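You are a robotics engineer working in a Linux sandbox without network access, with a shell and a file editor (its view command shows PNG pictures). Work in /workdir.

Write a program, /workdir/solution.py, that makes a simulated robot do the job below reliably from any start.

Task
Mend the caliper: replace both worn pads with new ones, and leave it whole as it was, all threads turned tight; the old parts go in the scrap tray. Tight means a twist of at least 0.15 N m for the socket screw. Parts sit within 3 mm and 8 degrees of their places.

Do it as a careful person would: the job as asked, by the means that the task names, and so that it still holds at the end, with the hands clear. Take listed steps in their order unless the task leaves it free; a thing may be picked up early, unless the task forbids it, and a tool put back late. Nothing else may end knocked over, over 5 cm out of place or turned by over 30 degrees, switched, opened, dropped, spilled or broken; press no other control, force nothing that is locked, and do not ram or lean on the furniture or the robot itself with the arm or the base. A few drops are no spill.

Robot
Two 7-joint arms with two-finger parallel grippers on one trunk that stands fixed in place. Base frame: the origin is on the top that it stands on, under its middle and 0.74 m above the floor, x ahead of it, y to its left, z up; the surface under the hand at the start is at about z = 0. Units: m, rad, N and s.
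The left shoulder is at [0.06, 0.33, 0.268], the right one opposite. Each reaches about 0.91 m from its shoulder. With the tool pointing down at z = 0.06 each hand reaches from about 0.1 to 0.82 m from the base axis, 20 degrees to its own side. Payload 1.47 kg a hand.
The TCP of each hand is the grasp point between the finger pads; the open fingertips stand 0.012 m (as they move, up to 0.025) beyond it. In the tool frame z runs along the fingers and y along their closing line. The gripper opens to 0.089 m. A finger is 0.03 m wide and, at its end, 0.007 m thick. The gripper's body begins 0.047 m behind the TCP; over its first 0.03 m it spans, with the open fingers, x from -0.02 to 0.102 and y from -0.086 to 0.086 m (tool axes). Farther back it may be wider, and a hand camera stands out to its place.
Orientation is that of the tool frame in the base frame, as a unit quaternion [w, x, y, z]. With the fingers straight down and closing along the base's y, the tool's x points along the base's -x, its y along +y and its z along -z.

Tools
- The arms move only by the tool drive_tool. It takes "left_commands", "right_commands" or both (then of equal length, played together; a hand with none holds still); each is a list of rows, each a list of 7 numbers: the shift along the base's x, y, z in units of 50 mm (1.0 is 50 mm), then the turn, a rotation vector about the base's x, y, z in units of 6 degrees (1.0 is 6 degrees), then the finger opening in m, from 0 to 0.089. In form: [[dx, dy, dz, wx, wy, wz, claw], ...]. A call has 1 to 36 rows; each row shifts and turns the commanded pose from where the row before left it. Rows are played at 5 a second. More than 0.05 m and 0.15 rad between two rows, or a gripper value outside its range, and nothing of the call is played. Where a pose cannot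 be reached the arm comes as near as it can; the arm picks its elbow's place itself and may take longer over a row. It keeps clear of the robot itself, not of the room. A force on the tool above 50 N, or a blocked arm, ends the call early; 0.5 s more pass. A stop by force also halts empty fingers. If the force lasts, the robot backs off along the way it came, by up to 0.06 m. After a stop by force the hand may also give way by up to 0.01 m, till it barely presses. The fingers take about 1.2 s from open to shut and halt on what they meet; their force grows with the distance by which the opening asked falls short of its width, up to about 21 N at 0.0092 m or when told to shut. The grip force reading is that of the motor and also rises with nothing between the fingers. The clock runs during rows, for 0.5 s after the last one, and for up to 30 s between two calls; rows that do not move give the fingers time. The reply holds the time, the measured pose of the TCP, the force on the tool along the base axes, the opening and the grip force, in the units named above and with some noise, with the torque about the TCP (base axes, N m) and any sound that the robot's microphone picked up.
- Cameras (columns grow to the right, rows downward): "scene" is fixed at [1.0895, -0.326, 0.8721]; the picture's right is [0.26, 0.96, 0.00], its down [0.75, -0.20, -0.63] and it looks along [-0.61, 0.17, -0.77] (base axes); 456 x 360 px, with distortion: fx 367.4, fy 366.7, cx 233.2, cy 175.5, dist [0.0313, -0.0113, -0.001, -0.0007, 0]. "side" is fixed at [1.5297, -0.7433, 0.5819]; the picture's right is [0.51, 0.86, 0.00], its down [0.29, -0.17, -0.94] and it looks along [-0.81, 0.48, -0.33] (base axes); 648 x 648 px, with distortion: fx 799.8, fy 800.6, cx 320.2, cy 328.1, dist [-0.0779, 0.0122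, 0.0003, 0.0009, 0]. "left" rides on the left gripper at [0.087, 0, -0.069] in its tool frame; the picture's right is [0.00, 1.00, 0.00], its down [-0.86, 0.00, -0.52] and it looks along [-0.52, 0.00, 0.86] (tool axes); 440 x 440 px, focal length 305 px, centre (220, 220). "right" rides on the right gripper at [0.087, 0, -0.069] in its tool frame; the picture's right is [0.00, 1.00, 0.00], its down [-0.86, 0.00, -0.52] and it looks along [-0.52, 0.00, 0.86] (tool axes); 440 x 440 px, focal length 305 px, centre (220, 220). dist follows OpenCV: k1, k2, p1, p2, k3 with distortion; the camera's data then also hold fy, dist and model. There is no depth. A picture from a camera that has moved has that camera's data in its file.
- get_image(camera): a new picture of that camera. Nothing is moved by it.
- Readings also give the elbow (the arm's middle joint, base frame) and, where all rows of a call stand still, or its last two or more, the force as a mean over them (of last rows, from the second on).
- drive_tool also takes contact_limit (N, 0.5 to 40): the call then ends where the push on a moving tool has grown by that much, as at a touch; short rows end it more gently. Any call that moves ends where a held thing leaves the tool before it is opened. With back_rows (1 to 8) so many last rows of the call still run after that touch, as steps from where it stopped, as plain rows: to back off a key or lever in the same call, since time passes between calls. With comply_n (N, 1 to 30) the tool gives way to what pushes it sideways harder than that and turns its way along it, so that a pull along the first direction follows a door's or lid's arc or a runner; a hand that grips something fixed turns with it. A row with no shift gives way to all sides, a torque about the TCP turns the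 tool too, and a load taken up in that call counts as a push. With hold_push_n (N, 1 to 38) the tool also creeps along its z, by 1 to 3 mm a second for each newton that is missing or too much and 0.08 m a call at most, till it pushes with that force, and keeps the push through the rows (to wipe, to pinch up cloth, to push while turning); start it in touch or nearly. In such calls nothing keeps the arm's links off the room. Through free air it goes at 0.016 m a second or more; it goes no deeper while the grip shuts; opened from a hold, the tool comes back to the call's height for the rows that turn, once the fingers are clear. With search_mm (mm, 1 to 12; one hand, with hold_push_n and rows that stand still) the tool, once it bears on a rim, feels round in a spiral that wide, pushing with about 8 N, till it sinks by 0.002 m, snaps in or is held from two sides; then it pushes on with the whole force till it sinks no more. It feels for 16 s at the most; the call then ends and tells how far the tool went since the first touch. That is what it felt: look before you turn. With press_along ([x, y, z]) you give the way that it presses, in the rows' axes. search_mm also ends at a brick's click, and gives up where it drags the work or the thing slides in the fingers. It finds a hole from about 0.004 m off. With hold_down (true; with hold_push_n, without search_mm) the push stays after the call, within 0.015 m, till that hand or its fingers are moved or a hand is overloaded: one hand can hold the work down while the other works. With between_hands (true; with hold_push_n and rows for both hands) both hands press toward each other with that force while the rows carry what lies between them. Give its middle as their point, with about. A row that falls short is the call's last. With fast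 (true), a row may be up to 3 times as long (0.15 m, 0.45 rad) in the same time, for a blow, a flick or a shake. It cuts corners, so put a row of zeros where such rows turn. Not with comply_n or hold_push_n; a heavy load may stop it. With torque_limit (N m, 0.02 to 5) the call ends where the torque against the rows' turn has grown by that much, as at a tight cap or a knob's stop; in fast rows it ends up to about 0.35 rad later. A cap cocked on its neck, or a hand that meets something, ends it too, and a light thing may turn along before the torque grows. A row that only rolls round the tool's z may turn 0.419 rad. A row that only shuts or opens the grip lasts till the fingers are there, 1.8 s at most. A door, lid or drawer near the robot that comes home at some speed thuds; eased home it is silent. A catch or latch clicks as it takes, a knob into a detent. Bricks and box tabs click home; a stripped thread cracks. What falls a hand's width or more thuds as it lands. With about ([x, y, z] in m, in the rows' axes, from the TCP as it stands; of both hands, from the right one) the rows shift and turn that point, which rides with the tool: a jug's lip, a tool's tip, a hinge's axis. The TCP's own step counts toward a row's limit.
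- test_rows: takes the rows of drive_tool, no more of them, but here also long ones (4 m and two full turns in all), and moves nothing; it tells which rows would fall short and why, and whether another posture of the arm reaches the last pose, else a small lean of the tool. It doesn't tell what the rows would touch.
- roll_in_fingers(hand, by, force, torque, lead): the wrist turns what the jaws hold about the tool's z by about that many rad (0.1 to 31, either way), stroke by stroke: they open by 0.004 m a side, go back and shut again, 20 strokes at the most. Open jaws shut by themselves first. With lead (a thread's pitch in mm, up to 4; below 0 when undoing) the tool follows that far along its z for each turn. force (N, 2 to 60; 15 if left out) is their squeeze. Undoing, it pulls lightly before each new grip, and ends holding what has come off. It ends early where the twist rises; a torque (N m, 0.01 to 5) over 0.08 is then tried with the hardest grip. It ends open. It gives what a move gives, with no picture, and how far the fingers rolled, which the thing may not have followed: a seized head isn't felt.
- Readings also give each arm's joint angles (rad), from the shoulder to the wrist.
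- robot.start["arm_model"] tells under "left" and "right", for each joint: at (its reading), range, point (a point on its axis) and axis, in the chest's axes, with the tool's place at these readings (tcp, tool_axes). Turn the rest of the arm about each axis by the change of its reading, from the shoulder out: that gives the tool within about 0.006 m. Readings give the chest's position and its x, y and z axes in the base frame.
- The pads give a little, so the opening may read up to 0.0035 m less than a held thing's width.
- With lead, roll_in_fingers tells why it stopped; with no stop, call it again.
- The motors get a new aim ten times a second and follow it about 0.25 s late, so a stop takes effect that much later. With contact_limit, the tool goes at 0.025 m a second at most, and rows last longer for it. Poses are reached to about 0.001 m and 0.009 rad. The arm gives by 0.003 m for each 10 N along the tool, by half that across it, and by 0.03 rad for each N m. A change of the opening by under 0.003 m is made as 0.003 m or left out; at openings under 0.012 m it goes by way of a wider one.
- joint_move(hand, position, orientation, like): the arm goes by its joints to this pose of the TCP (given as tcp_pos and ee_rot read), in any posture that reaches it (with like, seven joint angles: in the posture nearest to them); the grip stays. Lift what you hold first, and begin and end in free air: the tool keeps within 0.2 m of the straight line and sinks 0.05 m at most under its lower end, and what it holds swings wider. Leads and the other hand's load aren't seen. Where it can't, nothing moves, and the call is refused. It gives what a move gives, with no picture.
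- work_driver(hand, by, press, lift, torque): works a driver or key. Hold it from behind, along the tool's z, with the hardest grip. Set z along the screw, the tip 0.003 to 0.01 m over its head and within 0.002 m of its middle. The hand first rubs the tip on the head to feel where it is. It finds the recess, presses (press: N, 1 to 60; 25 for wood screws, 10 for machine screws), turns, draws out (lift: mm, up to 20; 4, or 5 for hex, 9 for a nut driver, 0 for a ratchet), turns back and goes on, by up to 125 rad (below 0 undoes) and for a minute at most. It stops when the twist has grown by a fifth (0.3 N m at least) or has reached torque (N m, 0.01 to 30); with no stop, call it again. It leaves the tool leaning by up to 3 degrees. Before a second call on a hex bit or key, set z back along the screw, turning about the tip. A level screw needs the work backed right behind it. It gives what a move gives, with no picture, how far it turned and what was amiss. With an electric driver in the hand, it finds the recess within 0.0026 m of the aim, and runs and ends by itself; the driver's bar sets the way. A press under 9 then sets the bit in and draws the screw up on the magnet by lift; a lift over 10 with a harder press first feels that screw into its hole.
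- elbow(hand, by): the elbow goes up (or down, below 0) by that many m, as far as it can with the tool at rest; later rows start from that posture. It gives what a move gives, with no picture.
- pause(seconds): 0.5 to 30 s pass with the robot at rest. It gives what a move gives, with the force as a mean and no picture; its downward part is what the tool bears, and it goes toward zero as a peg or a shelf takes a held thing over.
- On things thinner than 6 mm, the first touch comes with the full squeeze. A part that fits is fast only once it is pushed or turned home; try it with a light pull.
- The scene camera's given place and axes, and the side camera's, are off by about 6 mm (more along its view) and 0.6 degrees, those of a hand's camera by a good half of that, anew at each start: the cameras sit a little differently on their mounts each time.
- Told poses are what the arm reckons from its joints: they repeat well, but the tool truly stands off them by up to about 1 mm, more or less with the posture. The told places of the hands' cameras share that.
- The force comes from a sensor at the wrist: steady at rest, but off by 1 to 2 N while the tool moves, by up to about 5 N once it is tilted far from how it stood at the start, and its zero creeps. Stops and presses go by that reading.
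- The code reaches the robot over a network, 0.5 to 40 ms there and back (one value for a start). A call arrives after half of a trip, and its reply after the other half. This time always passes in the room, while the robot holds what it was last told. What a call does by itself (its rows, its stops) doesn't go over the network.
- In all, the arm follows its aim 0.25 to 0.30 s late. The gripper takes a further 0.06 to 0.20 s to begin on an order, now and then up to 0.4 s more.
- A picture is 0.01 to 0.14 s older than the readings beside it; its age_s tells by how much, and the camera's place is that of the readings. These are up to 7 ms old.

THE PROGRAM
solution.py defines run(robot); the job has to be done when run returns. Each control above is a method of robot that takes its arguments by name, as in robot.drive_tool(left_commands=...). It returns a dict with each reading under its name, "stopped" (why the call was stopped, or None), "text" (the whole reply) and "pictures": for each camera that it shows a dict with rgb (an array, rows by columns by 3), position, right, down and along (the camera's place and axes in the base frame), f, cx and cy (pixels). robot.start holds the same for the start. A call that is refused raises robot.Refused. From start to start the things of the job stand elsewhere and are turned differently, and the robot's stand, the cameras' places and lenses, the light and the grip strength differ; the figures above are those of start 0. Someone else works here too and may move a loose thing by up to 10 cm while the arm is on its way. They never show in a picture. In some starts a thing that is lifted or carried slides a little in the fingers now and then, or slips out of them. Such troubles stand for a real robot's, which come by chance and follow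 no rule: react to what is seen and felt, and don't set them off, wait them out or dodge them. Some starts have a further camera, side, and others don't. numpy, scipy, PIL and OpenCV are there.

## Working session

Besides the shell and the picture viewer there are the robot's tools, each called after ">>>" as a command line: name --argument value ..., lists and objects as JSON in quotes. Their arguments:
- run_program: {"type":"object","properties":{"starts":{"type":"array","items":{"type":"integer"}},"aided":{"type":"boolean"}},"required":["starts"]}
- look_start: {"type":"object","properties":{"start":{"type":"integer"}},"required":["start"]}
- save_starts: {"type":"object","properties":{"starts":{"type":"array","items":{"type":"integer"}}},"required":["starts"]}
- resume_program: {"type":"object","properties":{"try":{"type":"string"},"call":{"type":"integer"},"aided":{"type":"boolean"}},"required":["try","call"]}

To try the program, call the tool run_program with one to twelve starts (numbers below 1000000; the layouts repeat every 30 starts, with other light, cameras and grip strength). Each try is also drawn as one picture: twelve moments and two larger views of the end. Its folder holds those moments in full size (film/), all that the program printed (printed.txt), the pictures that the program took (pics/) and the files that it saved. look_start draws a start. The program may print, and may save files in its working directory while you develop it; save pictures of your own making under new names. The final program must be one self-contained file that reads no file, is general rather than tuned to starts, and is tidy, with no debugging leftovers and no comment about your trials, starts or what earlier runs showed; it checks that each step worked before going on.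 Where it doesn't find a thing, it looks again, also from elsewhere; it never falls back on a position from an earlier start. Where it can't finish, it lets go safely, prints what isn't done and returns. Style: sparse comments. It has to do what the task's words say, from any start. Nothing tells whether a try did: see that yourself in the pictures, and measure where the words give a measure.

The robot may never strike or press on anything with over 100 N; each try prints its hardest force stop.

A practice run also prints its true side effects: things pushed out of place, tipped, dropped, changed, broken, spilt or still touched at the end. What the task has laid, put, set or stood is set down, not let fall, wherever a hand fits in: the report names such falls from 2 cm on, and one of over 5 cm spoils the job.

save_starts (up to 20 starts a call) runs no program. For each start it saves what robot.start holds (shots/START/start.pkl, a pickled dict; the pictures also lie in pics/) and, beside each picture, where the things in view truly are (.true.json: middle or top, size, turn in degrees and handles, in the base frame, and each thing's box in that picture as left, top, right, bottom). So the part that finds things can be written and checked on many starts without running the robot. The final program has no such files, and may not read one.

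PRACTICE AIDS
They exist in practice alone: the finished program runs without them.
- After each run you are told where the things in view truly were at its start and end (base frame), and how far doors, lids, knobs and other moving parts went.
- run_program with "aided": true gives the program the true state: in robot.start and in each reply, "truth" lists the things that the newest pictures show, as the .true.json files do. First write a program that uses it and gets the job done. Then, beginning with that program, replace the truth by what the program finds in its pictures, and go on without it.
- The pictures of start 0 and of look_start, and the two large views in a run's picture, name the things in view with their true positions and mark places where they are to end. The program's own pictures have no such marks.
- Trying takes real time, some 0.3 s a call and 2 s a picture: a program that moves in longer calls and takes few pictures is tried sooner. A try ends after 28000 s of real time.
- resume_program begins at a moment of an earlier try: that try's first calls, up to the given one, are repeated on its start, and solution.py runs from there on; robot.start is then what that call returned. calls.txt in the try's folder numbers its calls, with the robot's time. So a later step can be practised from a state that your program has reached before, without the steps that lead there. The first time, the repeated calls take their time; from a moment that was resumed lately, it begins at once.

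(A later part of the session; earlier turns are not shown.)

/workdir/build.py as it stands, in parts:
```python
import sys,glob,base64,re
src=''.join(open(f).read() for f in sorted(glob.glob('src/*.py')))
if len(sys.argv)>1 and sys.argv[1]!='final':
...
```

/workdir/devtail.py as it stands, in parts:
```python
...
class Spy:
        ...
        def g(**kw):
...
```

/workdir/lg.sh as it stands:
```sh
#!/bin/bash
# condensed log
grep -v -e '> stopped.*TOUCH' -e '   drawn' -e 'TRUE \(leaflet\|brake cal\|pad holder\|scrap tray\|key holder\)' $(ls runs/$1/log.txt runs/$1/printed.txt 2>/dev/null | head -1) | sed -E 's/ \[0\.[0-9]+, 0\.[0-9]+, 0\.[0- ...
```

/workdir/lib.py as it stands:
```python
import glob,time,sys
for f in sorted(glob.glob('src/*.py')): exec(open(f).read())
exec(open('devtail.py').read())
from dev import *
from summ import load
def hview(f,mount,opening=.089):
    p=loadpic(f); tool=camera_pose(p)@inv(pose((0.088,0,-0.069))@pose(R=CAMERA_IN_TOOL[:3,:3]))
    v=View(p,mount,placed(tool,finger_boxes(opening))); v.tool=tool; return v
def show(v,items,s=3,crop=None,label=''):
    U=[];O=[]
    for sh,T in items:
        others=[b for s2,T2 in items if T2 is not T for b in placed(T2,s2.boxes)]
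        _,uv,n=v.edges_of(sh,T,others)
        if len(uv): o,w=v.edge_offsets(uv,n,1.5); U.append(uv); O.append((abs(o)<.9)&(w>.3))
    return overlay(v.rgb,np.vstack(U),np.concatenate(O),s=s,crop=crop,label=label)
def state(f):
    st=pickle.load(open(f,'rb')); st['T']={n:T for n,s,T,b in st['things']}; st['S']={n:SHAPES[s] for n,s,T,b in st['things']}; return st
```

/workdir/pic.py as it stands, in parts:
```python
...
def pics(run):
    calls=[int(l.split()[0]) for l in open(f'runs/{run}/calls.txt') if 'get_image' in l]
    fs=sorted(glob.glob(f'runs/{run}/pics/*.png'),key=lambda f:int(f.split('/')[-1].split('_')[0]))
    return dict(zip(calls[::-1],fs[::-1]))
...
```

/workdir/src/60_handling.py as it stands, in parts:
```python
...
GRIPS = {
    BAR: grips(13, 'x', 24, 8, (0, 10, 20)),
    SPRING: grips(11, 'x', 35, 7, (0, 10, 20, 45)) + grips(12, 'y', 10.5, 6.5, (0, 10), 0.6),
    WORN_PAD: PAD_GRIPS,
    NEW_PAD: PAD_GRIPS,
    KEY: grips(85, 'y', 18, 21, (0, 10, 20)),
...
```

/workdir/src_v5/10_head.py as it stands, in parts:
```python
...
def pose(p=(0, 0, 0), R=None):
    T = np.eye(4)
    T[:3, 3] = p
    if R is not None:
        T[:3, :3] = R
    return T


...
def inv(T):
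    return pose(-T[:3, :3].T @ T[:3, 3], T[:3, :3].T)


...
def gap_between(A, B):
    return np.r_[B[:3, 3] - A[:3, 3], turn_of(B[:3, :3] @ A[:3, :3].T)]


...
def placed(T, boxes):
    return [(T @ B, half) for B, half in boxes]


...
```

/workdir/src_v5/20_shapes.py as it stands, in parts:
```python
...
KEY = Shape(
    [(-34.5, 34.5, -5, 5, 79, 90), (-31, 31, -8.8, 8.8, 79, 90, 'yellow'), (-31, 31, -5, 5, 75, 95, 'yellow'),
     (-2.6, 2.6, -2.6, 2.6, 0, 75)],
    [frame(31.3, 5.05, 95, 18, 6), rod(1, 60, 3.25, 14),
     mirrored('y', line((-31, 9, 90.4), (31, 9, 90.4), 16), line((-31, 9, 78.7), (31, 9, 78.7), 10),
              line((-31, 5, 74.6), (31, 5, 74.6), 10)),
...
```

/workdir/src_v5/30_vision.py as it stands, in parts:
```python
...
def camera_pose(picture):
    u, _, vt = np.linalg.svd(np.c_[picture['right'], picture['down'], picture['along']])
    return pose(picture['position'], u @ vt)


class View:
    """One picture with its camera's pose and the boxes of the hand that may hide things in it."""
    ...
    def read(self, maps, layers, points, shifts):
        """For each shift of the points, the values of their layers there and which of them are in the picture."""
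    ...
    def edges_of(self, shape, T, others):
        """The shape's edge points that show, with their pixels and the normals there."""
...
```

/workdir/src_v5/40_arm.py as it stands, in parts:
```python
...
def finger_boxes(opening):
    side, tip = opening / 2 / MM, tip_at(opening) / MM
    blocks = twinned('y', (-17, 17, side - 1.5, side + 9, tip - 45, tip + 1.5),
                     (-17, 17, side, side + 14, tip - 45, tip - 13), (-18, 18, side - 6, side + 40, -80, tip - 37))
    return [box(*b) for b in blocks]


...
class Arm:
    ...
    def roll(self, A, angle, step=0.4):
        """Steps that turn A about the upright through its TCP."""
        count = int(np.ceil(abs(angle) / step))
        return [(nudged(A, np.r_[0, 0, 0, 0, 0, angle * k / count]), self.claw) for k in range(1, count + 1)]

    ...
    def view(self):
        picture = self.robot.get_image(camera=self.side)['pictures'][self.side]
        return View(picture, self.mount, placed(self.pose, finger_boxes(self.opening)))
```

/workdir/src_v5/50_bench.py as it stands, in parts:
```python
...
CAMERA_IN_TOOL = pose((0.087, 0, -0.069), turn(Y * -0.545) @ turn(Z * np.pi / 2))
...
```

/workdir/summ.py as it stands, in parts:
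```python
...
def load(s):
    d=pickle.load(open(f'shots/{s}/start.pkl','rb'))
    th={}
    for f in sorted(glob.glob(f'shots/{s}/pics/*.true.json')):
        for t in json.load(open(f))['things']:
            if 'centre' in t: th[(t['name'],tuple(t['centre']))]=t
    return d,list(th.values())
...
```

```bash
cd /workdir && ./lg.sh 042_start161 220 | sed -n 20,135p; sed -n 112,120p runs/042_start161/calls.txt | cut -c1-300
```

```text
[50 80s] spring 1 [ 0.5826 -0.124 0.09 ] 134.8605
[50 80s] new pad 2 [ 0.7613 -0.2797 0.0045] 134.7007
[50 80s] worn pad 2 [ 0.5483 -0.1581 0.038 ] -45.1395
[50 80s] spring 2 [ 0.5484 -0.158 0.09 ] 134.8605
[50 80s] ===== 0 undo screw 1
[50 80s] take key 0.018 [ 0. 0. -1.] [ 0.7021 -0.4072 0.0057]
[53 88s] locate holder 0.9041 [-0.1 -0.6 0.1 -0.4 0.6 4. ]
[53 88s] inspect key 0.9217 [-1.1 0.3 0.1 2.5 11.6 0.8]
[55 89s] locate holder 0.8325 [ 0.2 -0.3 0.2 0.5 1. -3.4]
[55 89s] inspect key 0.844 [-0.2 0.5 0.1 4.5 2. -0.8]
[55 89s] settle [ 0.9181 -0.1139 1.0186]
[58 94s] gripped 0.0177 [ 0.5 -0.5 0.5 5.3 4.6 5.1] [ 0.59 -0.3 0.3 ]
[62 103s] TRUE hex key [0.584, -0.122, 0.198] 53.0
[62 103s] gauge key 0.7123 [-1.4 -0.4 0.5 -6.9 10.6 -7.8] 0.0177
[64 107s] felt 0.0 [-0.82 -0.21 3.48]
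[66 111s] felt 0.0008 [-0.37 -0.06 1.84]
[67 112s] BINDS True [ 0.3 -0.1 -0.6] [ 0. 0.05 -0.01] -0.0022
[69 114s] poised [-0.0728 -0.4447 0.1006] [ 0.8 0.2 -0.6] [-0.03 0.1 0. ]
[70 118s] stroke [-0.313 -0.745 0.803] [-2.4 -1.2 5.6] [-0.1 0.19 -0.01] [ 0.737 -2.389] None
[72 122s] poised [-0.4717 -0.0453 -1.1994] [ 0.3 -0.1 -0.2] [-0.04 0.03 -0.01]
[73 127s] stroke [-0.1924 -0.833 4.5031] [-1.3 -1.7 4.6] [-0.22 0.19 -0.02] [ 0.67 -2.416] None
[77 136s] TRUE socket screw [0.607, -0.1, 0.116] -17.0
[77 136s] TRUE hex key [0.584, -0.122, 0.196] 53.0
[77 136s] gauge wide 0 0.5068 0.7671 [ 0.4 1. -3.5 2.2 -4.7 -2.7]
[77 136s] gauge key 0.7671 [ 1. 0.3 -3.5 -2.4 -4.6 -2.7] 0.0177
[77 136s] SLID
[79 141s] felt -0.0008 [-0.69 -0.41 3.29]
[81 145s] felt 0.0022 [-0.7 -0.3 2.48]
[82 146s] BINDS True [ 0.1 0.3 -0.5] [-0.05 0.01 0. ] -0.003
[84 147s] poised [0.3241 0.0282 1.2021] [ 0.4 0. -0.4] [-0.01 0.05 -0.01]
[85 152s] stroke [ 1.2146 -0.3657 3.0174] [ 1.3 -0.4 3.6] [-0.09 -0.07 -0.02] [ 0.733 -2.403] None
[86 153s] BINDS True [-0.2 -0.1 -0.4] [ 0. -0.02 0. ] -0.0017
[88 157s] settle [-0.4365 -0.5803 -1.4949]
[89 158s] poised [ 0.3061 0.1623 -0.3043] [0.9 2.2 0.2] [ 0.15 -0.09 0. ]
[90 162s] stroke [ 0.53 -0.5542 9.2155] [0.5 1.2 5.4] [ 0.12 0.06 -0.01] [ 0.665 -2.428] None
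[91 164s] BINDS True [0.2 0. 0.1] [-0.02 0.03 -0.01] -0.0015
[95 172s] TRUE socket screw [0.607, -0.1, 0.118] 164.0
[95 172s] TRUE hex key [0.584, -0.123, 0.193] 53.0
[95 172s] gauge wide 0 0.5132 0.7763 [ 0.2 1. -5.9 11.9 -4.1 2.1]
[95 172s] gauge key 0.7763 [ 0.9 0.4 -5.9 3.9 -12. 2.1] 0.018
[95 172s] SLID
[97 176s] felt -0.0004 [-0.7 -0.26 3.05]
[99 180s] felt 0.0041 [-0.42 -0.02 2.56]
[100 181s] BINDS True [ 0. 0.4 -0.5] [-0.07 0. -0.01] -0.003
[102 183s] poised [0.0734 0.2576 0.4029] [ 0.1 -0.2 -0.5] [ 0.01 0.02 -0.01]
[103 187s] stroke [ 0.9245 -0.1402 4.5197] [-0.8 -1. 5.4] [-0.18 0.03 -0.02] [ 0.726 -2.407] None
[105 192s] poised [-0.3363 0.1813 -1.0042] [ 0.4 0.2 -0.2] [-0.05 0.07 -0.01]
[106 196s] stroke [ 0.6565 -0.244 5.8201] [ 0.3 -0.1 4.4] [-0.07 0.15 -0.02] [ 0.665 -2.426] None
[107 197s] BINDS True [-0.2 0. -0.9] [-0.01 -0.02 -0.01] -0.0022
[109 201s] poised [-0.0379 -0.1183 -0.0046] [-0.1 -0.5 -0.4] [ 0.06 -0.01 -0.01]
[110 205s] stroke [ 0.671 -0.0081 6.6169] [-1. -0.3 4.8] [-0.1 0.1 -0.02] [ 0.628 -2.438] None
[111 206s] BINDS True [ 0.1 0.2 -0.2] [-0.05 0.02 -0.01] -0.0023
[113 211s] poised [ 0.0248 -0.2069 0.9977] [ 0.1 0.4 -0.3] [-0.07 0.02 -0.01]
[114 215s] stroke [0.5297 0.5694 7.1178] [-0.3 0.7 3.3] [0.06 0.01 0. ] [ 0.604 -2.447] None
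[116 219s] poised [ 0.2748 -0.5814 -0.9031] [ 0.3 0.1 -0.3] [-0.03 0.05 -0.01]
[117 222s] <drive_tool> stopped in row 12 (right hand): the held thing left the tool; the comm
[117 222s] TROUBLE the key has slipped out of the fingers
[118 225s] <drive_tool> heard: thud
[120 226s] TRUE pad spring [0.582, -0.124, 0.099] 135.0
[120 226s] TRUE retaining bar [0.565, -0.141, 0.119] 135.0
[120 226s] TRUE socket screw [0.606, -0.1, 0.122] -84.0
[120 226s] TRUE socket screw [0.524, -0.182, 0.114] 135.0
[120 226s] TRUE worn pad [0.581, -0.125, 0.072] 135.0
[120 226s] TRUE hex key [0.468, 0.014, 0.009] -49.0
[124 234s] spot key [(0.0, 0.0), (1.46, 0.74), (0.52, 0.35), (1.01, 0.41), (0.23, 0.17)]
[130 245s] spot key [(0.0, 0.0), (1.5, 0.74), (0.4, 0.4), (1.12, 0.38), (0.41, 0.4), (0.05, 0.0)]
[130 245s] hunt key 1.5033 0.7408 None [0.4677 0.0131 0.0069] [[0.65, -0.76, -0.0], [0.05, 0.04, 1.0], [-0.76, -0.65, 0.07]]
[130 245s] take key 0.07 [-0. -0.7 -0.72] [ 0.7022 -0.4081 0.0059]
[133 252s] locate key 0.816 [-0.5 0.3 -0.1 0.6 -0.7 10.2]
[135 253s] locate key 0.589 [ 0.4 -0.4 0.1 -0.3 0.3 -1. ]
[137 257s] gripped 0.0699 [-0.5 0.1 -0. 1.9 -0.4 -1.6] [ 0.78 0.79 -0.4 ]
[140 260s] TRUE hex key [0.468, 0.013, 0.099] -49.0
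[140 260s] gauge key 0.735 [-0.3 0.2 0.5 0.3 37. -0.5] 0.0699
[140 260s] SLID
[143 265s] TRUE hex key [0.702, -0.411, 0.102] 164.0
[143 265s] gauge wide 0 0.6496 0.7414 [ -1.2 -4.7 0.1 -62.8 15.4 -1.8]
[143 265s] gauge key 0.7414 [-4.8 -0.1 0.1 -2. 64.7 -1.8] 0.0699
[143 265s] SLID
[143 265s] locate holder 0.8105 [-0.4 0.3 0.1 -0.8 -1.6 2.7]
[144 266s] settle [-0.4832 -0.5884 -0.1063]
[146 272s] lowered key 0.0003 T [ 0.6 1.9 -0.4] [-0. -0.6 0.3 -2.5 -3.8 -4.3]
[147 272s] TRUE hex key [0.701, -0.41, 0.054] 164.0
[147 272s] locate holder 0.8713 [-0.1 0.1 0.2 3.6 0.4 -3.2]
[149 275s] take key 0.018 [ 0. 0. -1.] [ 0.7019 -0.4083 0.0064]
[152 279s] locate holder 0.6327 [-0.1 -0.2 0.2 -6. -5.4 1.2]
[152 279s] inspect key 0.8957 [-0.9 -1.8 0. 17.2 -4.9 -0.2]
[154 280s] locate holder 0.8312 [ 0.5 -0.4 -0.3 -1.2 -2.3 0.3]
[154 280s] inspect key 0.8899 [ 1.2 1.2 -0.4 12.4 -14.7 0.6]
[155 281s] settle [-0.4852 -0.55 -0.3604]
[156 282s] settle [0.2595 0.9848 0.9419]
[159 286s] gripped 0.0177 [ 0.4 0.7 0.6 -1.5 1.6 0.1] [0.24 0.02 0.38]
[163 293s] TRUE hex key [0.584, -0.122, 0.197] 53.0
[163 293s] gauge key 0.8219 [ 0.3 0.1 -0.5 -2. -3.4 -2.2] 0.0177
[165 298s] felt 0.0005 [-0.95 -0.18 3.35]
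[167 302s] felt 0.0082 [-0.48 -0.47 3.01]
[168 303s] BINDS True [-0.3 0.4 0.2] [-0.07 -0.03 -0.01] -0.0019
[170 304s] settle [ 0.0931 -0.7171 0.0976]
[171 305s] poised [-0.1936 0.4177 -0.4976] [ 0. 0. -0.5] [-0.02 0.01 -0.01]
[172 308s] <drive_tool> stopped in row 11 (right hand): the held thing left the tool; the comm
[172 308s] TROUBLE the key has slipped out of the fingers
[175 312s] TRUE pad spring [0.548, -0.158, 0.099] 134.0
[175 312s] TRUE socket screw [0.606, -0.1, 0.122] -87.0
[175 312s] TRUE worn pad [0.581, -0.126, 0.072] 135.0
[175 312s] TRUE worn pad [0.549, -0.157, 0.072] -45.0
[175 312s] TRUE hex key [0.545, -0.07, 0.094] 141.0
[179 320s] spot key [(0.0, 0.0), (0.3, 0.21), (1.3, 0.75), (0.15, 0.09), (0.9, 0.39), (1.41, 0.83), (0.11, 0.06), (0.12, 0.06)]
[185 329s] spot key [(0.0, 0.0), (0.3, 0.21), (1.28, 0.72), (0.47, 0.35), (1.07, 0.51), (1.34, 0.75), (1.0, 0.47), (0.05, 0.0), (0.05, 0.0)]
[185 329s] hunt key 1.3417 0.7475 None [ 0.5448 -0.0706 0.0939] [[0.78, -0.62, 0.06], [-0.06, 0.03, 1.0], [-0.62, -0.79, -0.01]]
[185 329s] TROUBLE no grip suits the key
[185 329s] TROUBLE no grip suits the key
[185 329s] TROUBLE no grip suits the key
[185 329s] TROUBLE no grip suits the key
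[185 329s] TROUBLE no grip suits the key
[185 329s] TROUBLE no grip suits the key
[185 329s] TROUBLE no grip suits the key
[185 329s] TROUBLE no grip suits the key
112 207.3 s drive_tool
113 210.7 s drive_tool
114 214.9 s drive_tool
115 216.1 s drive_tool
116 219.4 s drive_tool
117 222.5 s drive_tool
118 224.8 s drive_tool
119 226.1 s joint_move
120 226.1 s get_image
```

```bash
cd /workdir && ./lg.sh 042_start155 200 | grep -v -e poised -e 'stroke' -e BINDS -e settle | awk -F'[[ ]' '$2>=380 && $2<=560' | head -120; cat pic.py
```

```text
[381 814s] locate spring 1 0.8925 [ 0.1 0.3 -0.1 0.4 0.8 -12.6]
[383 815s] locate spring 1 0.8652 [-0.5 -0.3 -0.4 -0.7 1.5 6.1]
[387 821s] gripped 0.0357 [ 0.4 0.4 -0.3 -2.4 -2.5 -3.5] [-0.06 0.05 0.45]
[392 827s] TRUE pad spring [0.584, -0.124, 0.132] 135.0
[392 827s] gauge spring 1 0.7872 [-0.4 -0.1 -1.2 -1.2 37.3 0.8] 0.0357
[392 827s] SLID
[398 838s] lowered spring 1 0.0003 T [-0.2 -0.1 1.2] [ 0.3 0.3 0.3 0.5 -0.5 -0.3]
[401 840s] TRUE pad spring [0.583, -0.125, 0.099] 135.0
[401 840s] inspect spring 1 0.913 [-0.1 -0.1 0.1 1.9 1.9 -1.8]
[401 840s] fitted spring 1 [ 0.2 0.2 0.4 2.5 1.4 -2.1]
[401 840s] STATE 11
[401 840s] ===== 11 fit spring 2
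[401 840s] take spring 2 0.035 [ 0. 0. -1.] [ 0.5494 -0.1585 0.09 ]
[403 843s] locate spring 2 0.871 [ 0.5 1.1 -0.3 -0.6 0.3 -3. ]
[405 845s] locate spring 2 0.9 [-0.1 -0.5 -0.5 -0.8 0.5 0.8]
[410 852s] gripped 0.0357 [ 0.3 -0.4 -0.8 2.2 0.1 4.5] [-0.15 0. 0.43]
[415 858s] TRUE pad spring [0.549, -0.16, 0.134] 135.0
[415 858s] gauge spring 2 0.8723 [ 0.3 -0.3 -0.2 -0.7 -13.5 -3.7] 0.0357
[417 866s] lowered spring 2 0.0003 T [ 0.1 -0.2 0.8] [ 0.8 -0.1 0.3 -0.9 -3.8 0.7]
[420 868s] inspect spring 2 0.8495 [ -0.2 0.2 0.1 -22.8 21.2 1.4]
[420 868s] fitted spring 2 [ 0.6 0.1 0.4 -23.6 17.4 2.1]
[420 868s] STATE 12
[420 868s] ===== 12 fit the bar
[420 868s] take bar 0.024 [ 0. 0. -1.] [ 0.5662 -0.1411 0.109 ]
[423 871s] locate bar 0.9407 [-0.5 -0.1 0.2 -0.1 -0. 2.9]
[425 872s] locate bar 0.8519 [ 0.2 -0.4 -0.3 -0. -0. -0.9]
[428 877s] gripped 0.0241 [ 0.2 0.2 0.4 0.7 -0.8 -0.1] [-0.06 0.05 0.59]
[432 882s] TRUE retaining bar [0.566, -0.139, 0.151] 135.0
[432 882s] TRUE socket screw [0.608, -0.099, 0.147] -8.0
[432 882s] TRUE socket screw [0.525, -0.181, 0.147] -132.0
[432 882s] gauge bar 0.6667 [-0.3 -0.1 -0.3 -0.6 -0.7 1.8] 0.0241
[435 886s] lowered bar 0.0035 Tc [-0.5 -0.3 -2.1] [ 0.3 -0.2 3.5 2.1 -2.2 -2.7]
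[438 888s] TRUE socket screw [0.607, -0.1, 0.122] 17.0
[438 888s] TRUE socket screw [0.525, -0.182, 0.122] -130.0
[438 888s] inspect bar 0.9097 [-0.3 0.4 0.3 1.6 4.2 2.9]
[438 888s] fitted bar [-0. 0.1 0.3 3.7 2.1 0.2]
[438 888s] STATE 13
[438 888s] ===== 13 tighten screw 1
[438 888s] take key 0.018 [-0.17 0. -0.98] [ 0.7517 -0.5128 0.0059]
[441 894s] locate holder 0.5936 [ 0.1 0.2 -0. 0.4 -0.7 2.2]
[441 894s] inspect key 0.687 [ 1.6 -1.6 0. 8.7 11.1 3.7]
[443 895s] locate holder 0.701 [ 0.3 -0.1 0.2 0.1 -0.8 -4.5]
[443 895s] inspect key 0.7414 [-1.7 0.2 -0.9 30.5 -3. 4.9]
[448 902s] gripped 0.0177 [ 0.9 1.2 0.6 -3.1 4. -1.4] [-0.23 0.11 0.59]
[452 908s] TRUE hex key [0.584, -0.122, 0.2] -7.0
[452 908s] gauge key 0.6875 [-1.9 0.5 0.5 1.1 25. -1.7] 0.0177
[452 908s] SLID
[454 913s] felt -0.0005 [-0.78 -0.45 3.02]
[456 917s] felt 0.0077 [-0.74 -0.38 3.09]
[465 940s] TRUE socket screw [0.607, -0.1, 0.121] 120.0
[465 940s] TRUE hex key [0.583, -0.123, 0.195] -7.0
[465 940s] gauge wide 0 0.629 0.7273 [-3.2 0.5 -1.1 4.8 27.4 2.6]
[465 940s] gauge key 0.7273 [-3.2 0.1 -1.1 1.2 27.8 2.6] 0.018
[465 940s] SLID
[467 945s] felt 0.0025 [-0.79 -0.44 3.95]
[469 949s] felt 0.0069 [-0.64 -0.27 3. ]
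[484 978s] TRUE socket screw [0.607, -0.1, 0.12] 66.0
[484 978s] TRUE hex key [0.586, -0.123, 0.195] -8.0
[484 978s] gauge wide 8 0.6571 0.7465 [-2.7 -0.4 -3.2 -1.5 55.8 -1. ]
[484 978s] gauge key 0.7465 [-2.6 -0.8 -3.2 -8.9 55.1 -1. ] 0.018
[484 978s] SLID
[488 985s] TRUE hex key [0.424, -0.281, 0.058] -127.0
[488 985s] gauge key 0.7971 [ 1.8 -0.4 -0.3 -3. -12.7 -0.3] 0.018
[488 985s] SLID
[491 992s] lowered key -0.0 T [-0.2 0.3 -0.2] [ 0.7 0.6 -0. 2.4 2.3 -1.7]
[493 995s] TROUBLE the key had to be left to tip over
[497 1000s] TRUE hex key [0.494, -0.342, 0.009] -130.0
[501 1006s] spot key [(0.0, 0.0), (1.6, 0.85), (1.23, 0.51), (0.31, 0.35), (0.05, 0.0), (0.05, 0.0)]
[507 1016s] spot key [(0.0, 0.0), (1.52, 0.75), (0.11, 0.21), (1.16, 0.43), (0.4, 0.37), (0.29, 0.34), (0.05, 0.0), (0.05, 0.0)]
[507 1016s] hunt key 1.5241 0.7529 None [ 0.4941 -0.3418 0.0064] [[-0.64, -0.77, -0.0], [0.05, -0.04, 1.0], [-0.76, 0.64, 0.07]]
[507 1016s] take key 0.07 [-0. -0.53 -0.85] [ 0.7527 -0.5122 0.0064]
[510 1026s] locate key 0.649 [ 0.1 -0.1 -0.1 -1. -1.2 4.7]
[512 1027s] locate key 0.5906 [ 0.1 -0.1 -0.3 -2. -2.4 2.6]
[516 1034s] gripped 0.0699 [-0. 0.4 0. 0.9 3.2 -1.7] [-0.77 -0.62 2.65]
[519 1037s] TRUE hex key [0.494, -0.343, 0.098] -130.0
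[519 1037s] gauge key 0.8231 [-1. -0. -0.3 -0.4 30.3 0.4] 0.0699
[519 1037s] SLID
[522 1045s] TRUE hex key [0.749, -0.508, 0.102] 52.0
[522 1045s] gauge key 0.6692 [-1.5 0.6 0.3 9.4 16.3 -0.4] 0.0699
[522 1045s] locate holder 0.806 [ 0.2 -0.5 -0.6 1.4 1.9 2.8]
[524 1048s] lowered key 0.0304 Tc [ 0.2 -0.6 0.7] [ 1.6 0.2 30.4 -1.3 -4.1 -1.2]
[527 1050s] gauge key 0.6489 [-1.6 0.4 0.3 8. 17.8 -0.3] 0.0699
[527 1050s] SLID
[527 1050s] locate holder 0.8235 [ 0.2 -0.3 -0.2 1. 1.4 -0.9]
[531 1055s] lowered key 0.0306 Tc [ 0.3 -0.7 0.8] [ 0.5 -0.6 30.6 0.7 -0.8 -2.6]
[534 1057s] TRUE hex key [0.75, -0.509, 0.102] 53.0
[534 1057s] gauge key 0.6923 [-0.6 0.1 0.2 -3.3 5.7 -0.5] 0.0699
[534 1057s] locate holder 0.8333 [0.2 0.1 0.1 0.2 0.8 0.4]
[537 1061s] lowered key 0.0308 Tc [ 0. -0.7 1.2] [ 0.8 -0.6 30.8 2.3 -0.8 6.6]
[540 1063s] TRUE hex key [0.75, -0.509, 0.101] 52.0
[540 1063s] gauge key 0.6769 [-0.7 0. -0.1 -2.8 7.8 -0.5] 0.0699
[540 1063s] locate holder 0.7879 [-0.2 0.2 -0.1 0.4 0.8 0.4]
[543 1067s] lowered key 0.0307 Tc [ 0.2 -0.7 0.8] [ 0.8 -0.4 30.7 0.1 -2.4 -3.5]
[546 1069s] TRUE hex key [0.749, -0.509, 0.101] 52.0
[546 1069s] gauge key 0.687 [-1. -0.1 0.2 -1. 11.1 -0.3] 0.0699
[546 1069s] locate holder 0.8235 [ 0. -0.5 -0.1 0.3 0.7 -0.7]
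[550 1074s] lowered key 0.031 Tc [ 0.3 -0.7 0.9] [ 0.4 -0.5 31. -5.4 7.4 -3.4]
[553 1076s] gauge wide 4 0.6385 0.7584 [ 6.8 -5. 0.1 2.1 14.1 3.6]
[553 1076s] gauge key 0.7584 [ 8.4 0.1 0.1 -6.9 12.4 3.8] 0.0699
[553 1076s] SLID
[553 1076s] locate holder 0.8507 [ 0. 0.2 0.2 -0.3 0.2 0.8]
[559 1083s] lowered key 0.0311 Tc [ 0.1 -0.5 0.8] [ 0.8 -0.5 31.1 -0.4 -3. 7.4]
import sys,glob
def pics(run):
    calls=[int(l.split()[0]) for l in open(f'runs/{run}/calls.txt') if 'get_image' in l]
    fs=sorted(glob.glob(f'runs/{run}/pics/*.png'),key=lambda f:int(f.split('/')[-1].split('_')[0]))
    return dict(zip(calls[::-1],fs[::-1]))
if __name__=='__main__':
    from mont import mont
    P=pics(sys.argv[1]); mont([P[int(c)] for c in sys.argv[4:]],'v/a.png',int(sys.argv[2]),float(sys.argv[3]))
```

```bash
cd /workdir && python3 pic.py 042_start155 3 1.5 441 443 452 519 522 553
```

```text
(no output)
```

View /workdir/v/a.png

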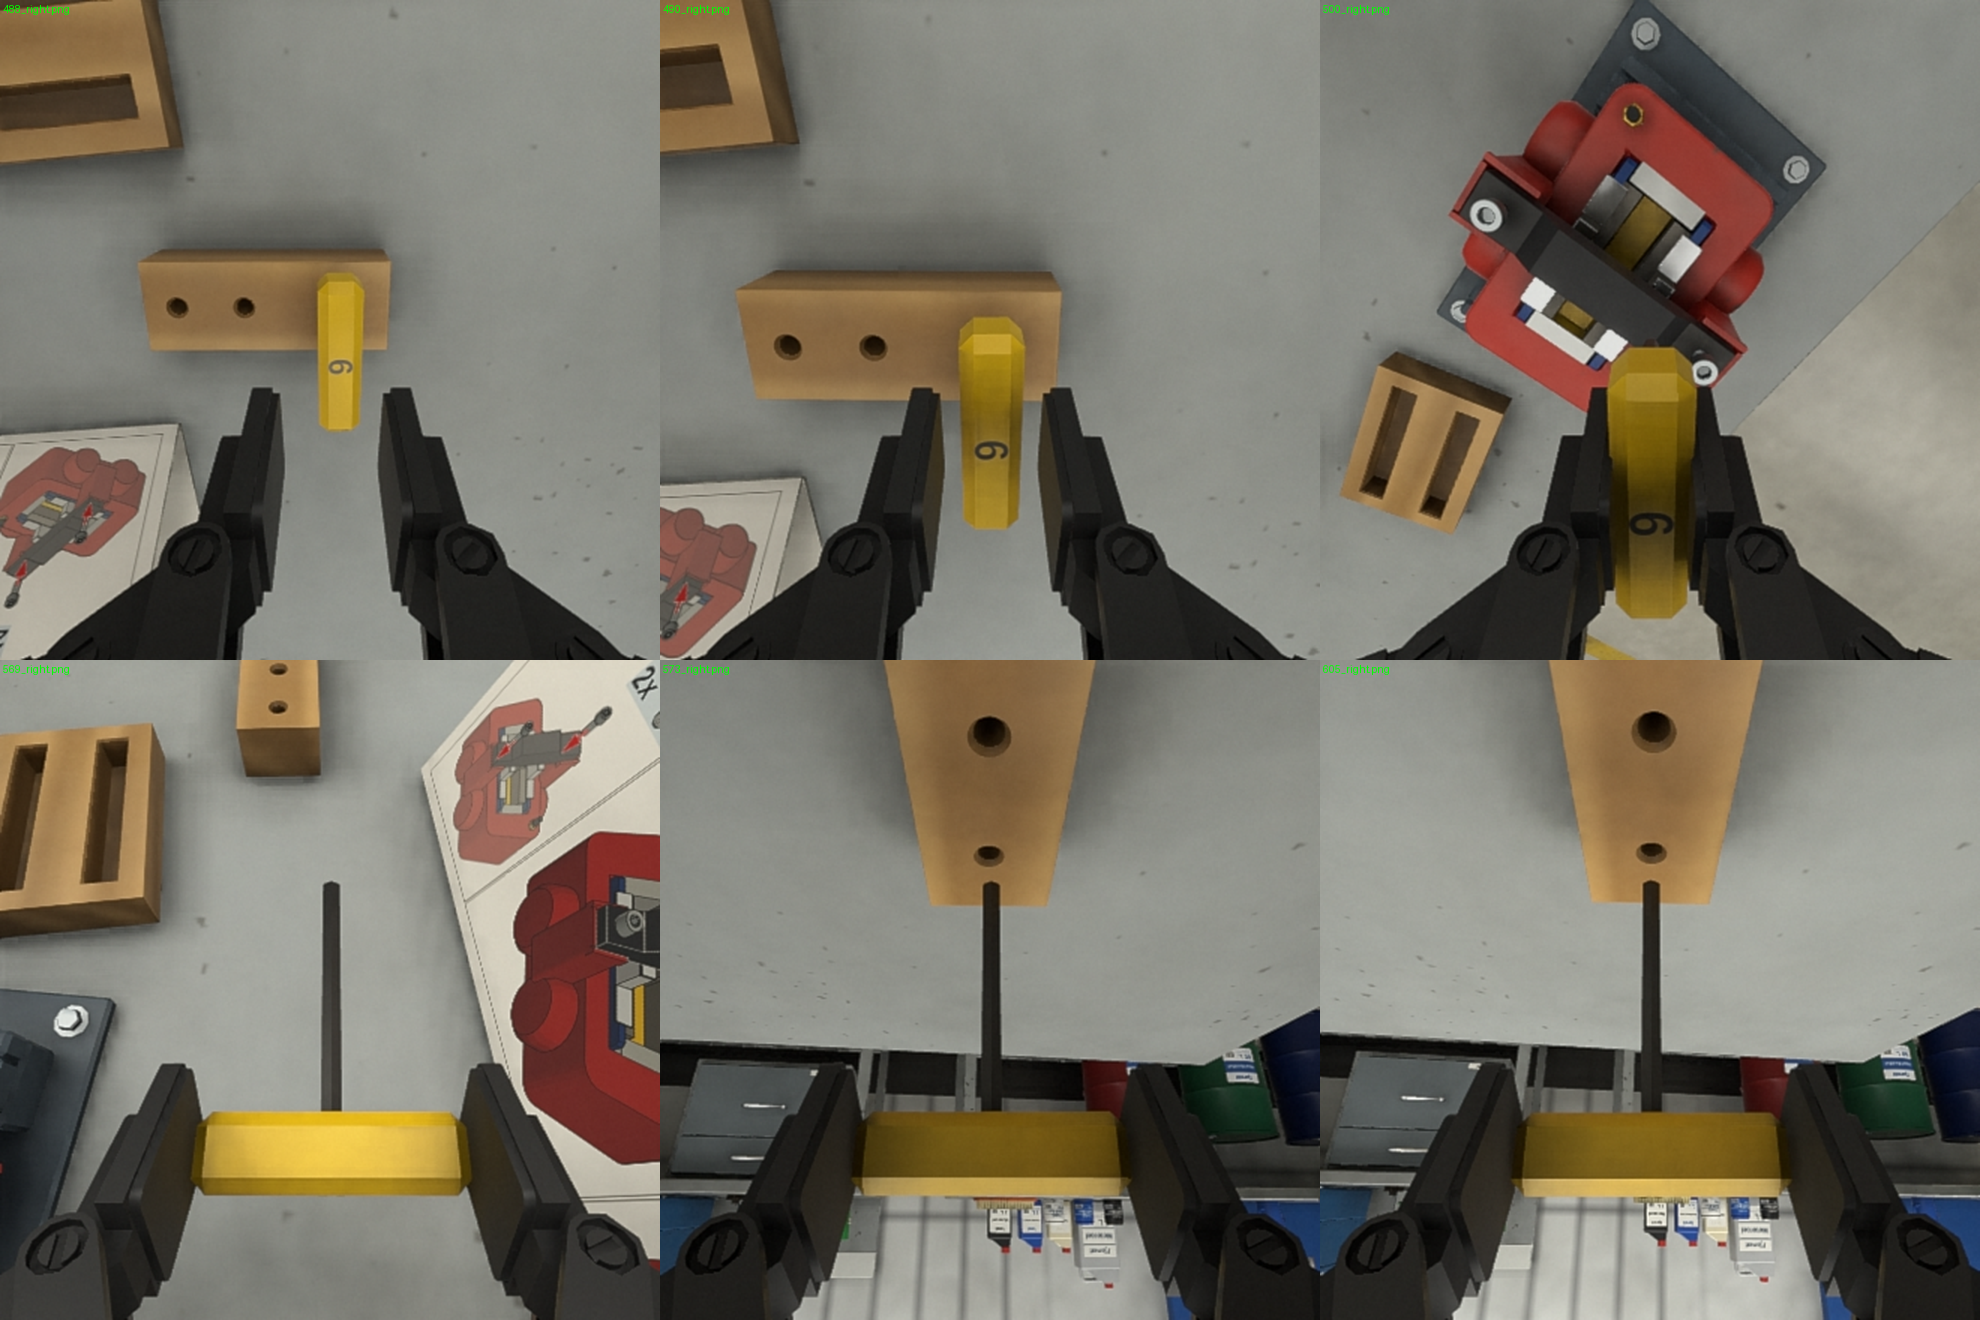

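```bash
cd /workdir && cat t16.py | head -50; cat > t30.py <<'EOF'
import sys,glob,pickle,json
src=''.join(open(f).read() for f in sorted(glob.glob('src/*.py'))); exec(src)
def trace(*a): pass
from pic import pics
from PIL import Image
def getview(run,call,opening=0.0177):
    st=pickle.load(open(sorted(glob.glob(f'runs/{run}/state_*.pkl'))[0],'rb'))
    f=pics(run)[call]; d=json.load(open(f[:-4]+'.json')); d['rgb']=np.array(Image.open(f))
    tool=camera_pose(d)@inv(CAMERA_IN_TOOL)
    return View(d,st['mount'],placed(tool,finger_boxes(opening))),tool
def overlay(view,shape,T,crop,s):
    x0,y0,x1,y1=crop
    im=cv2.resize(np.uint8(np.sqrt(view.rgb[y0:y1,x0:x1]/255)*255),None,fx=s,fy=s,interpolation=cv2.INTER_CUBIC)
    if shape is not None:
        p,uv,n=view.edges_of(shape,T,[])
        for u,v in uv: cv2.circle(im,(int((u-x0+.5)*s),int((v-y0+.5)*s)),2,(255,0,0),-1)
    return im
if __name__=='__main__':
    ims=[]
    for run,call in (('042_start156',32),('042_start156',85),('042_start156',137),('042_start157',32)):
        try: v,tool=getview(run,call)
        except KeyError: print(list(pics(run))[-20:]); continue
        ims.append(overlay(v,KEY,tool@inv(min(GRIPS[KEY],key=lambda g:g.cost).tool),(175,200,275,430),5))
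    Image.fromarray(np.hstack(ims)).save('v/a.png')
EOF
python3 t30.py; cat runs/042_start156/pics/$(ls runs/042_start156/pics | grep json | sed -n 20p)
```

```text
from lib import *
import t2
def jobfrom(f,layout):
    d,_=t2.truth(layout); d=dict(d,arm_model=pickle.load(open(f,'rb'))['start']['arm_model'])
    class R:
        start=d
        class Refused(Exception): pass
    job,tag=load_state(Job,R(),base64.b64encode(open(f,'rb').read()))
    return job
def why(job,T,g):
    arm=job.arm
    low=arm.posture(T)
    if low is None: return 'noIK %.3f'%norm(at(T,-0.247*Z)-arm.shoulder)
    high=arm.posture(raised(T,HOVER),low)
    if high is None: return 'noIKhigh %.3f'%norm(at(raised(T,HOVER),-0.247*Z)-arm.shoulder)
    hands=np.vstack([balls_at(raised(T,h),hand_balls(g.claw)) for h in (0,.008,.02,.045,HOVER)])
    links=np.vstack([arm.link_balls(j)[1] for j in (low,high)])
    r=[]
    for n,bs in [(t.name,grown(placed(t.pose,t.shape.boxes),.008*(t.name=='leaflet'))) for t in job.things.values()]+[('robot',ROBOT[:3])]:
        for w,b in (('hand',hands),('link',links)):
            c=clearance(b,bs)
            if c<0: r.append('%s/%s %.1f'%(n,w,c*1000))
    if clearance(hands,ROBOT[3:])<0: r.append('base')
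    return ' '.join(r) or 'ok j4=%.2f'%high[3]
if __name__=='__main__':
    job=jobfrom(sys.argv[1],int(sys.argv[2]))
    p=job.things['new pad 1']; c=job.things['caliper']; start=p.pose
    for g in GRIPS[p.shape]:
        p.pose=start; a=why(job,p.pose@g.tool,g); out=[]
        if a[:2]=='ok':
            for seat in PAD_SEATS: p.pose=c.pose@seat; out.append(why(job,p.pose@g.tool,g))
        print('w%.0f'%(g.width*1000),np.round((start@g.tool)[:3,2],2),a,out)
[142, 134, 129, 126, 119, 82, 74, 33, 27, 25, 22, 20, 18, 16, 14, 12, 10, 8, 7, 6]
{"position": [0.4618, -0.1405, 0.3047], "right": [0.2143, 0.9768, 0.0018], "down": [0.8276, -0.1826, 0.5308], "along": [0.5188, -0.1123, -0.8475], "f": 304.6, "cx": 220.0, "cy": 220.0, "age_s": 0.036}
```

View /workdir/v/a.png

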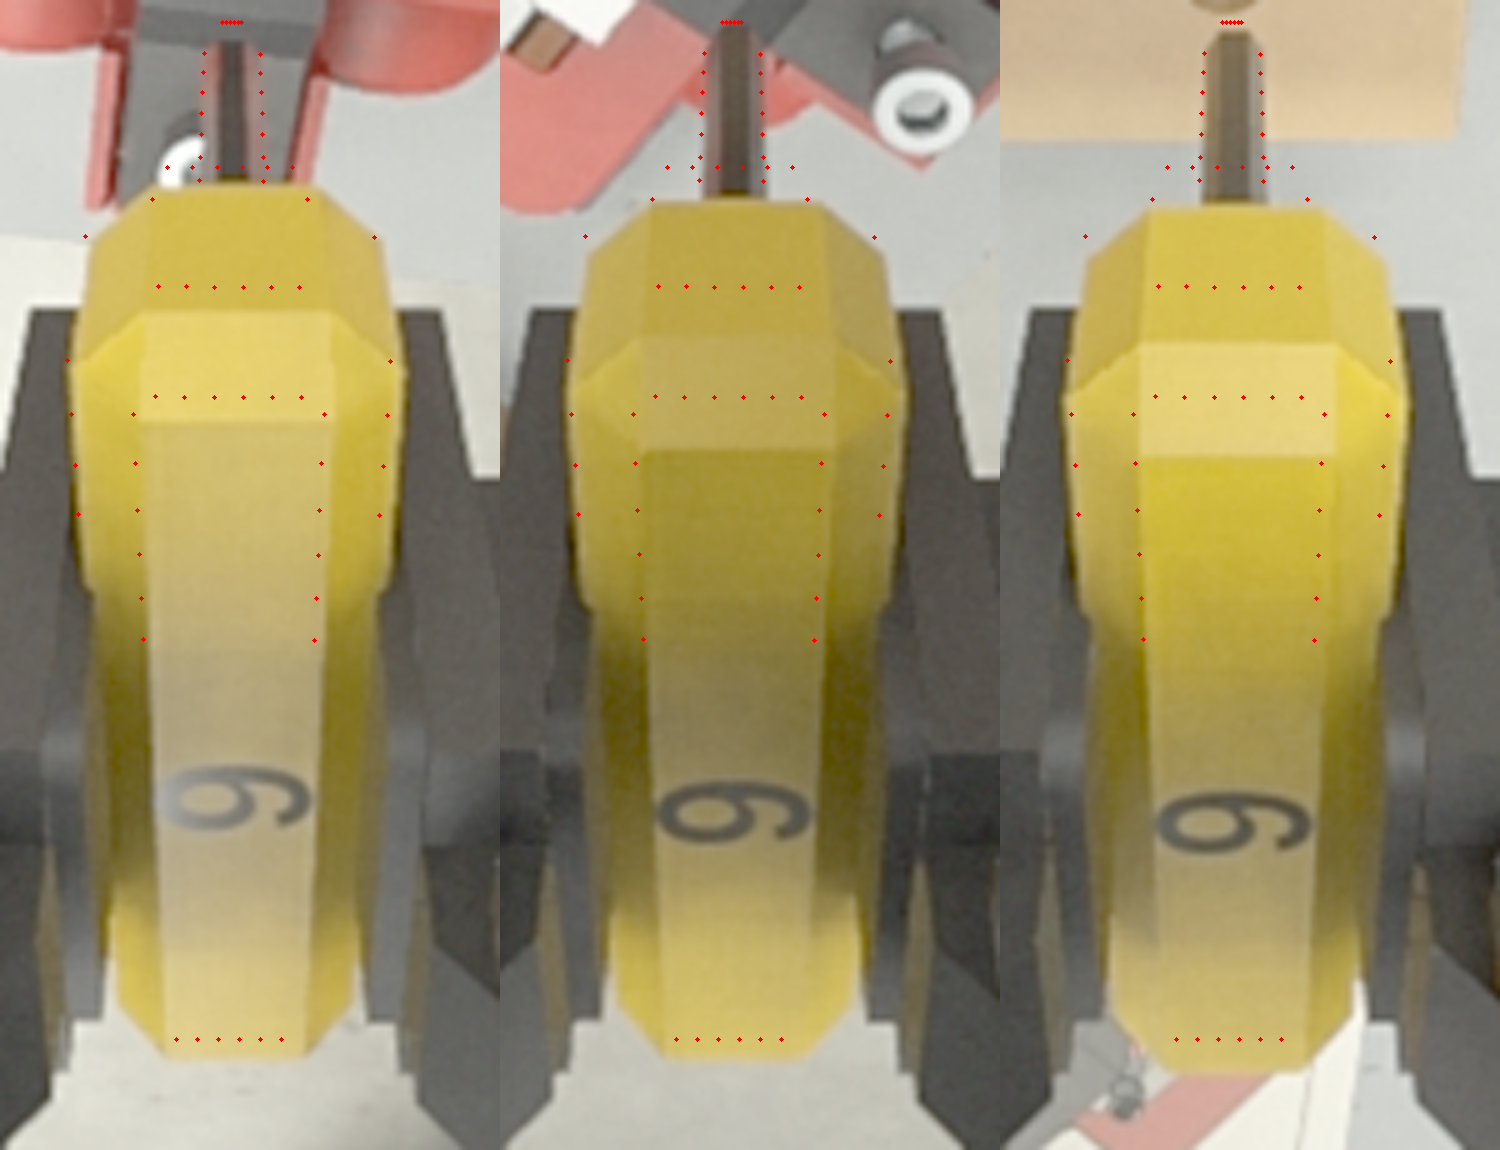

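```bash
cd /workdir && cat > t31.py <<'EOF'
from t30 import *
seen={}
for d in sorted(glob.glob('runs/*')):
    fs=sorted(glob.glob(d+'/state_*.pkl'))
    if fs:
        st=pickle.load(open(fs[0],'rb'))
        if st['n']<60: seen[d.split('start')[1]]=(d,st['side'],gap_between(np.eye(4),st['mount'])*1000)
np.set_printoptions(precision=1,suppress=True)
for k,v in seen.items(): print(*v)
A=np.array([v[2] for v in seen.values()]); print(len(A),A.mean(0),A.std(0))
EOF
python3 t31.py
```

```text
runs/015_start0 right [ 0.8  2.5  3.2 -4.6 -1.9 -8.3]
runs/018_start34 left [ 0.5  1.1 -0.2 -3.3  1.3  4.2]
runs/018_start55 right [ 4.7  1.2 -3.2 -2.4  2.2 -1.4]
runs/019_start61 right [ 5.5  2.6  8.1 -4.3  3.7  1.1]
runs/019_start65 right [ 2.8  3.3 -3.9  2.7  0.3  1.8]
runs/020_start68 right [ 2.8 -0.1  0.5 -7.   1.   6. ]
runs/019_start82 right [ 0.3 -0.3 -1.  -4.6  1.4  0. ]
runs/020_start104 right [ 0.6  2.8  5.6 -3.  -1.1  2.7]
runs/020_start62 left [-4.1 -0.4 -2.7 -1.5  2.6 -4.7]
runs/020_start67 left [ 1.4  1.4  9.1 -3.9  0.3 -0.8]
runs/020_start73 left [-2.7  3.5  2.9 -1.3 -2.2  0.7]
runs/020_start76 left [-0.5  1.5  0.2 -2.   0.6 -8. ]
runs/020_start80 left [ 0.4  4.2  5.7 -0.7  0.4  6.2]
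runs/020_start81 left [-2.7  1.4 -2.  -0.7 -1.6  3.6]
runs/020_start88 left [ 3.  -0.1 -4.1 -2.9 -0.4 -1.8]
runs/020_start89 right [ 0.8  2.4 -5.2 -3.   0.2  5. ]
runs/021_start111 left [ 0.1 -2.5  0.9 -4.  -5.9  2.6]
runs/021_start112 right [-1.7  4.1  0.3  2.   2.8  0.9]
runs/028_start121 right [ 1.1  3.9 -0.5 -1.1 -0.5  4. ]
runs/030_start134 right [-0.5  3.1  5.4 -1.3 -2.1  5.2]
runs/030_start128 right [ 2.4  0.4 -1.2 -5.3  0.6  2.1]
runs/032_start122 left [ 0.8  2.8 -2.3 -3.6  1.1  0.9]
runs/032_start123 right [-0.4  5.4  1.6 -4.2 -3.3 -1. ]
runs/032_start125 right [ 6.5  1.7  5.6 -3.6 -9.4  7.2]
runs/032_start149 right [-3.9  3.   1.6  1.  -6.1 -3. ]
runs/041_start6 right [-0.6  0.6 -5.3 -1.5  2.9 -3.1]
runs/042_start155 right [-0.4 -0.2 -1.2  3.   3.9 -2.9]
runs/042_start156 right [ 0.3 -0.5  2.8  4.3 -6.3 -1.8]
runs/042_start157 left [ 3.1  3.4  2.2 -3.  -0.7  5.6]
runs/042_start159 right [ 3.   2.6  1.8 -1.   0.3  4.3]
runs/042_start160 right [-2.5 -0.6 -1.7 -0.9  0.4 -3.5]
runs/042_start161 right [-2.9  2.3 -8.3 -1.  -2.9  2.4]
32 [ 0.6  1.8  0.5 -2.  -0.6  0.8] [2.5 1.8 3.9 2.5 3.  3.9]
```

```bash
cd /workdir && cat > t32.py <<'EOF'
from t30 import *
np.set_printoptions(precision=2,suppress=True)
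for s in sorted(glob.glob('shots/*/start.pkl'))[:8]:
    d=pickle.load(open(s,'rb'))
    for side in ('left','right'):
        T=pose(d[side+'_tcp_pos'],Rotation.from_quat(np.roll(d[side+'_ee_rot'],-1)).as_matrix())
        print(s,side,gap_between(CAMERA_IN_TOOL,inv(T)@camera_pose(d['pictures'][side]))*1000,d['pictures'][side]['f'])
run='042_start156'
st=pickle.load(open(sorted(glob.glob(f'runs/{run}/state_*.pkl'))[0],'rb'))
K=[T for n,s,T,b in st['things'] if n=='key'][0]
ims=[]
for c in (24,26):
    v,tool=getview(run,c,0.027); print(gap_between(K@min(GRIPS[KEY],key=lambda g:g.cost).tool,tool)*1000)
    ims.append(overlay(v,KEY,K,(175,170,275,400),5))
Image.fromarray(np.hstack(ims)).save('v/a.png')
EOF
python3 t32.py
```

```text
shots/0/start.pkl left [ 1.3   0.4   0.1   0.52  0.28 -0.5 ] 304.6
shots/0/start.pkl right [ 1.1  -0.4   0.    0.27 -0.17  0.39] 304.6
shots/1/start.pkl left [ 1.1   0.6  -0.3  -2.38  3.14  0.47] 304.6
shots/1/start.pkl right [ 1.06 -0.46  0.02 -2.42  3.3   1.19] 304.6
shots/10/start.pkl left [ 1.2   0.6  -0.3  -1.16 -0.11 -1.02] 304.6
shots/10/start.pkl right [ 1.3  -0.3   0.   -1.42  0.22 -1.1 ] 304.6
shots/11/start.pkl left [ 1.3   0.78 -0.2   1.52  0.45  1.14] 304.6
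shots/11/start.pkl right [ 1.36 -0.55  0.42  2.34  1.42  1.6 ] 304.6
shots/12/start.pkl left [ 1.    0.88 -0.1  -0.37  0.5   2.57] 304.6
shots/12/start.pkl right [ 0.9  -0.44  0.2  -1.1   0.72  1.06] 304.6
shots/13/start.pkl left [ 1.4   0.56 -0.1  -1.54  1.75  0.35] 304.6
shots/13/start.pkl right [ 0.9  -0.5  -0.1  -0.92  1.53  1.52] 304.6
shots/14/start.pkl left [1.2  0.9  0.1  0.36 1.22 1.6 ] 304.6
shots/14/start.pkl right [ 1.16 -0.34 -0.08 -1.06  2.58  0.16] 304.6
shots/15/start.pkl left [ 2.9   0.4   0.9   0.18  1.44 -2.  ] 304.6
shots/15/start.pkl right [ 1.2  -0.3  -0.1   0.48  2.33 -1.33] 304.6
[ 0.74  1.13 90.08  0.25 -0.01  0.45]
[ 0.81  0.87 31.73  0.57  1.54  0.14]
```

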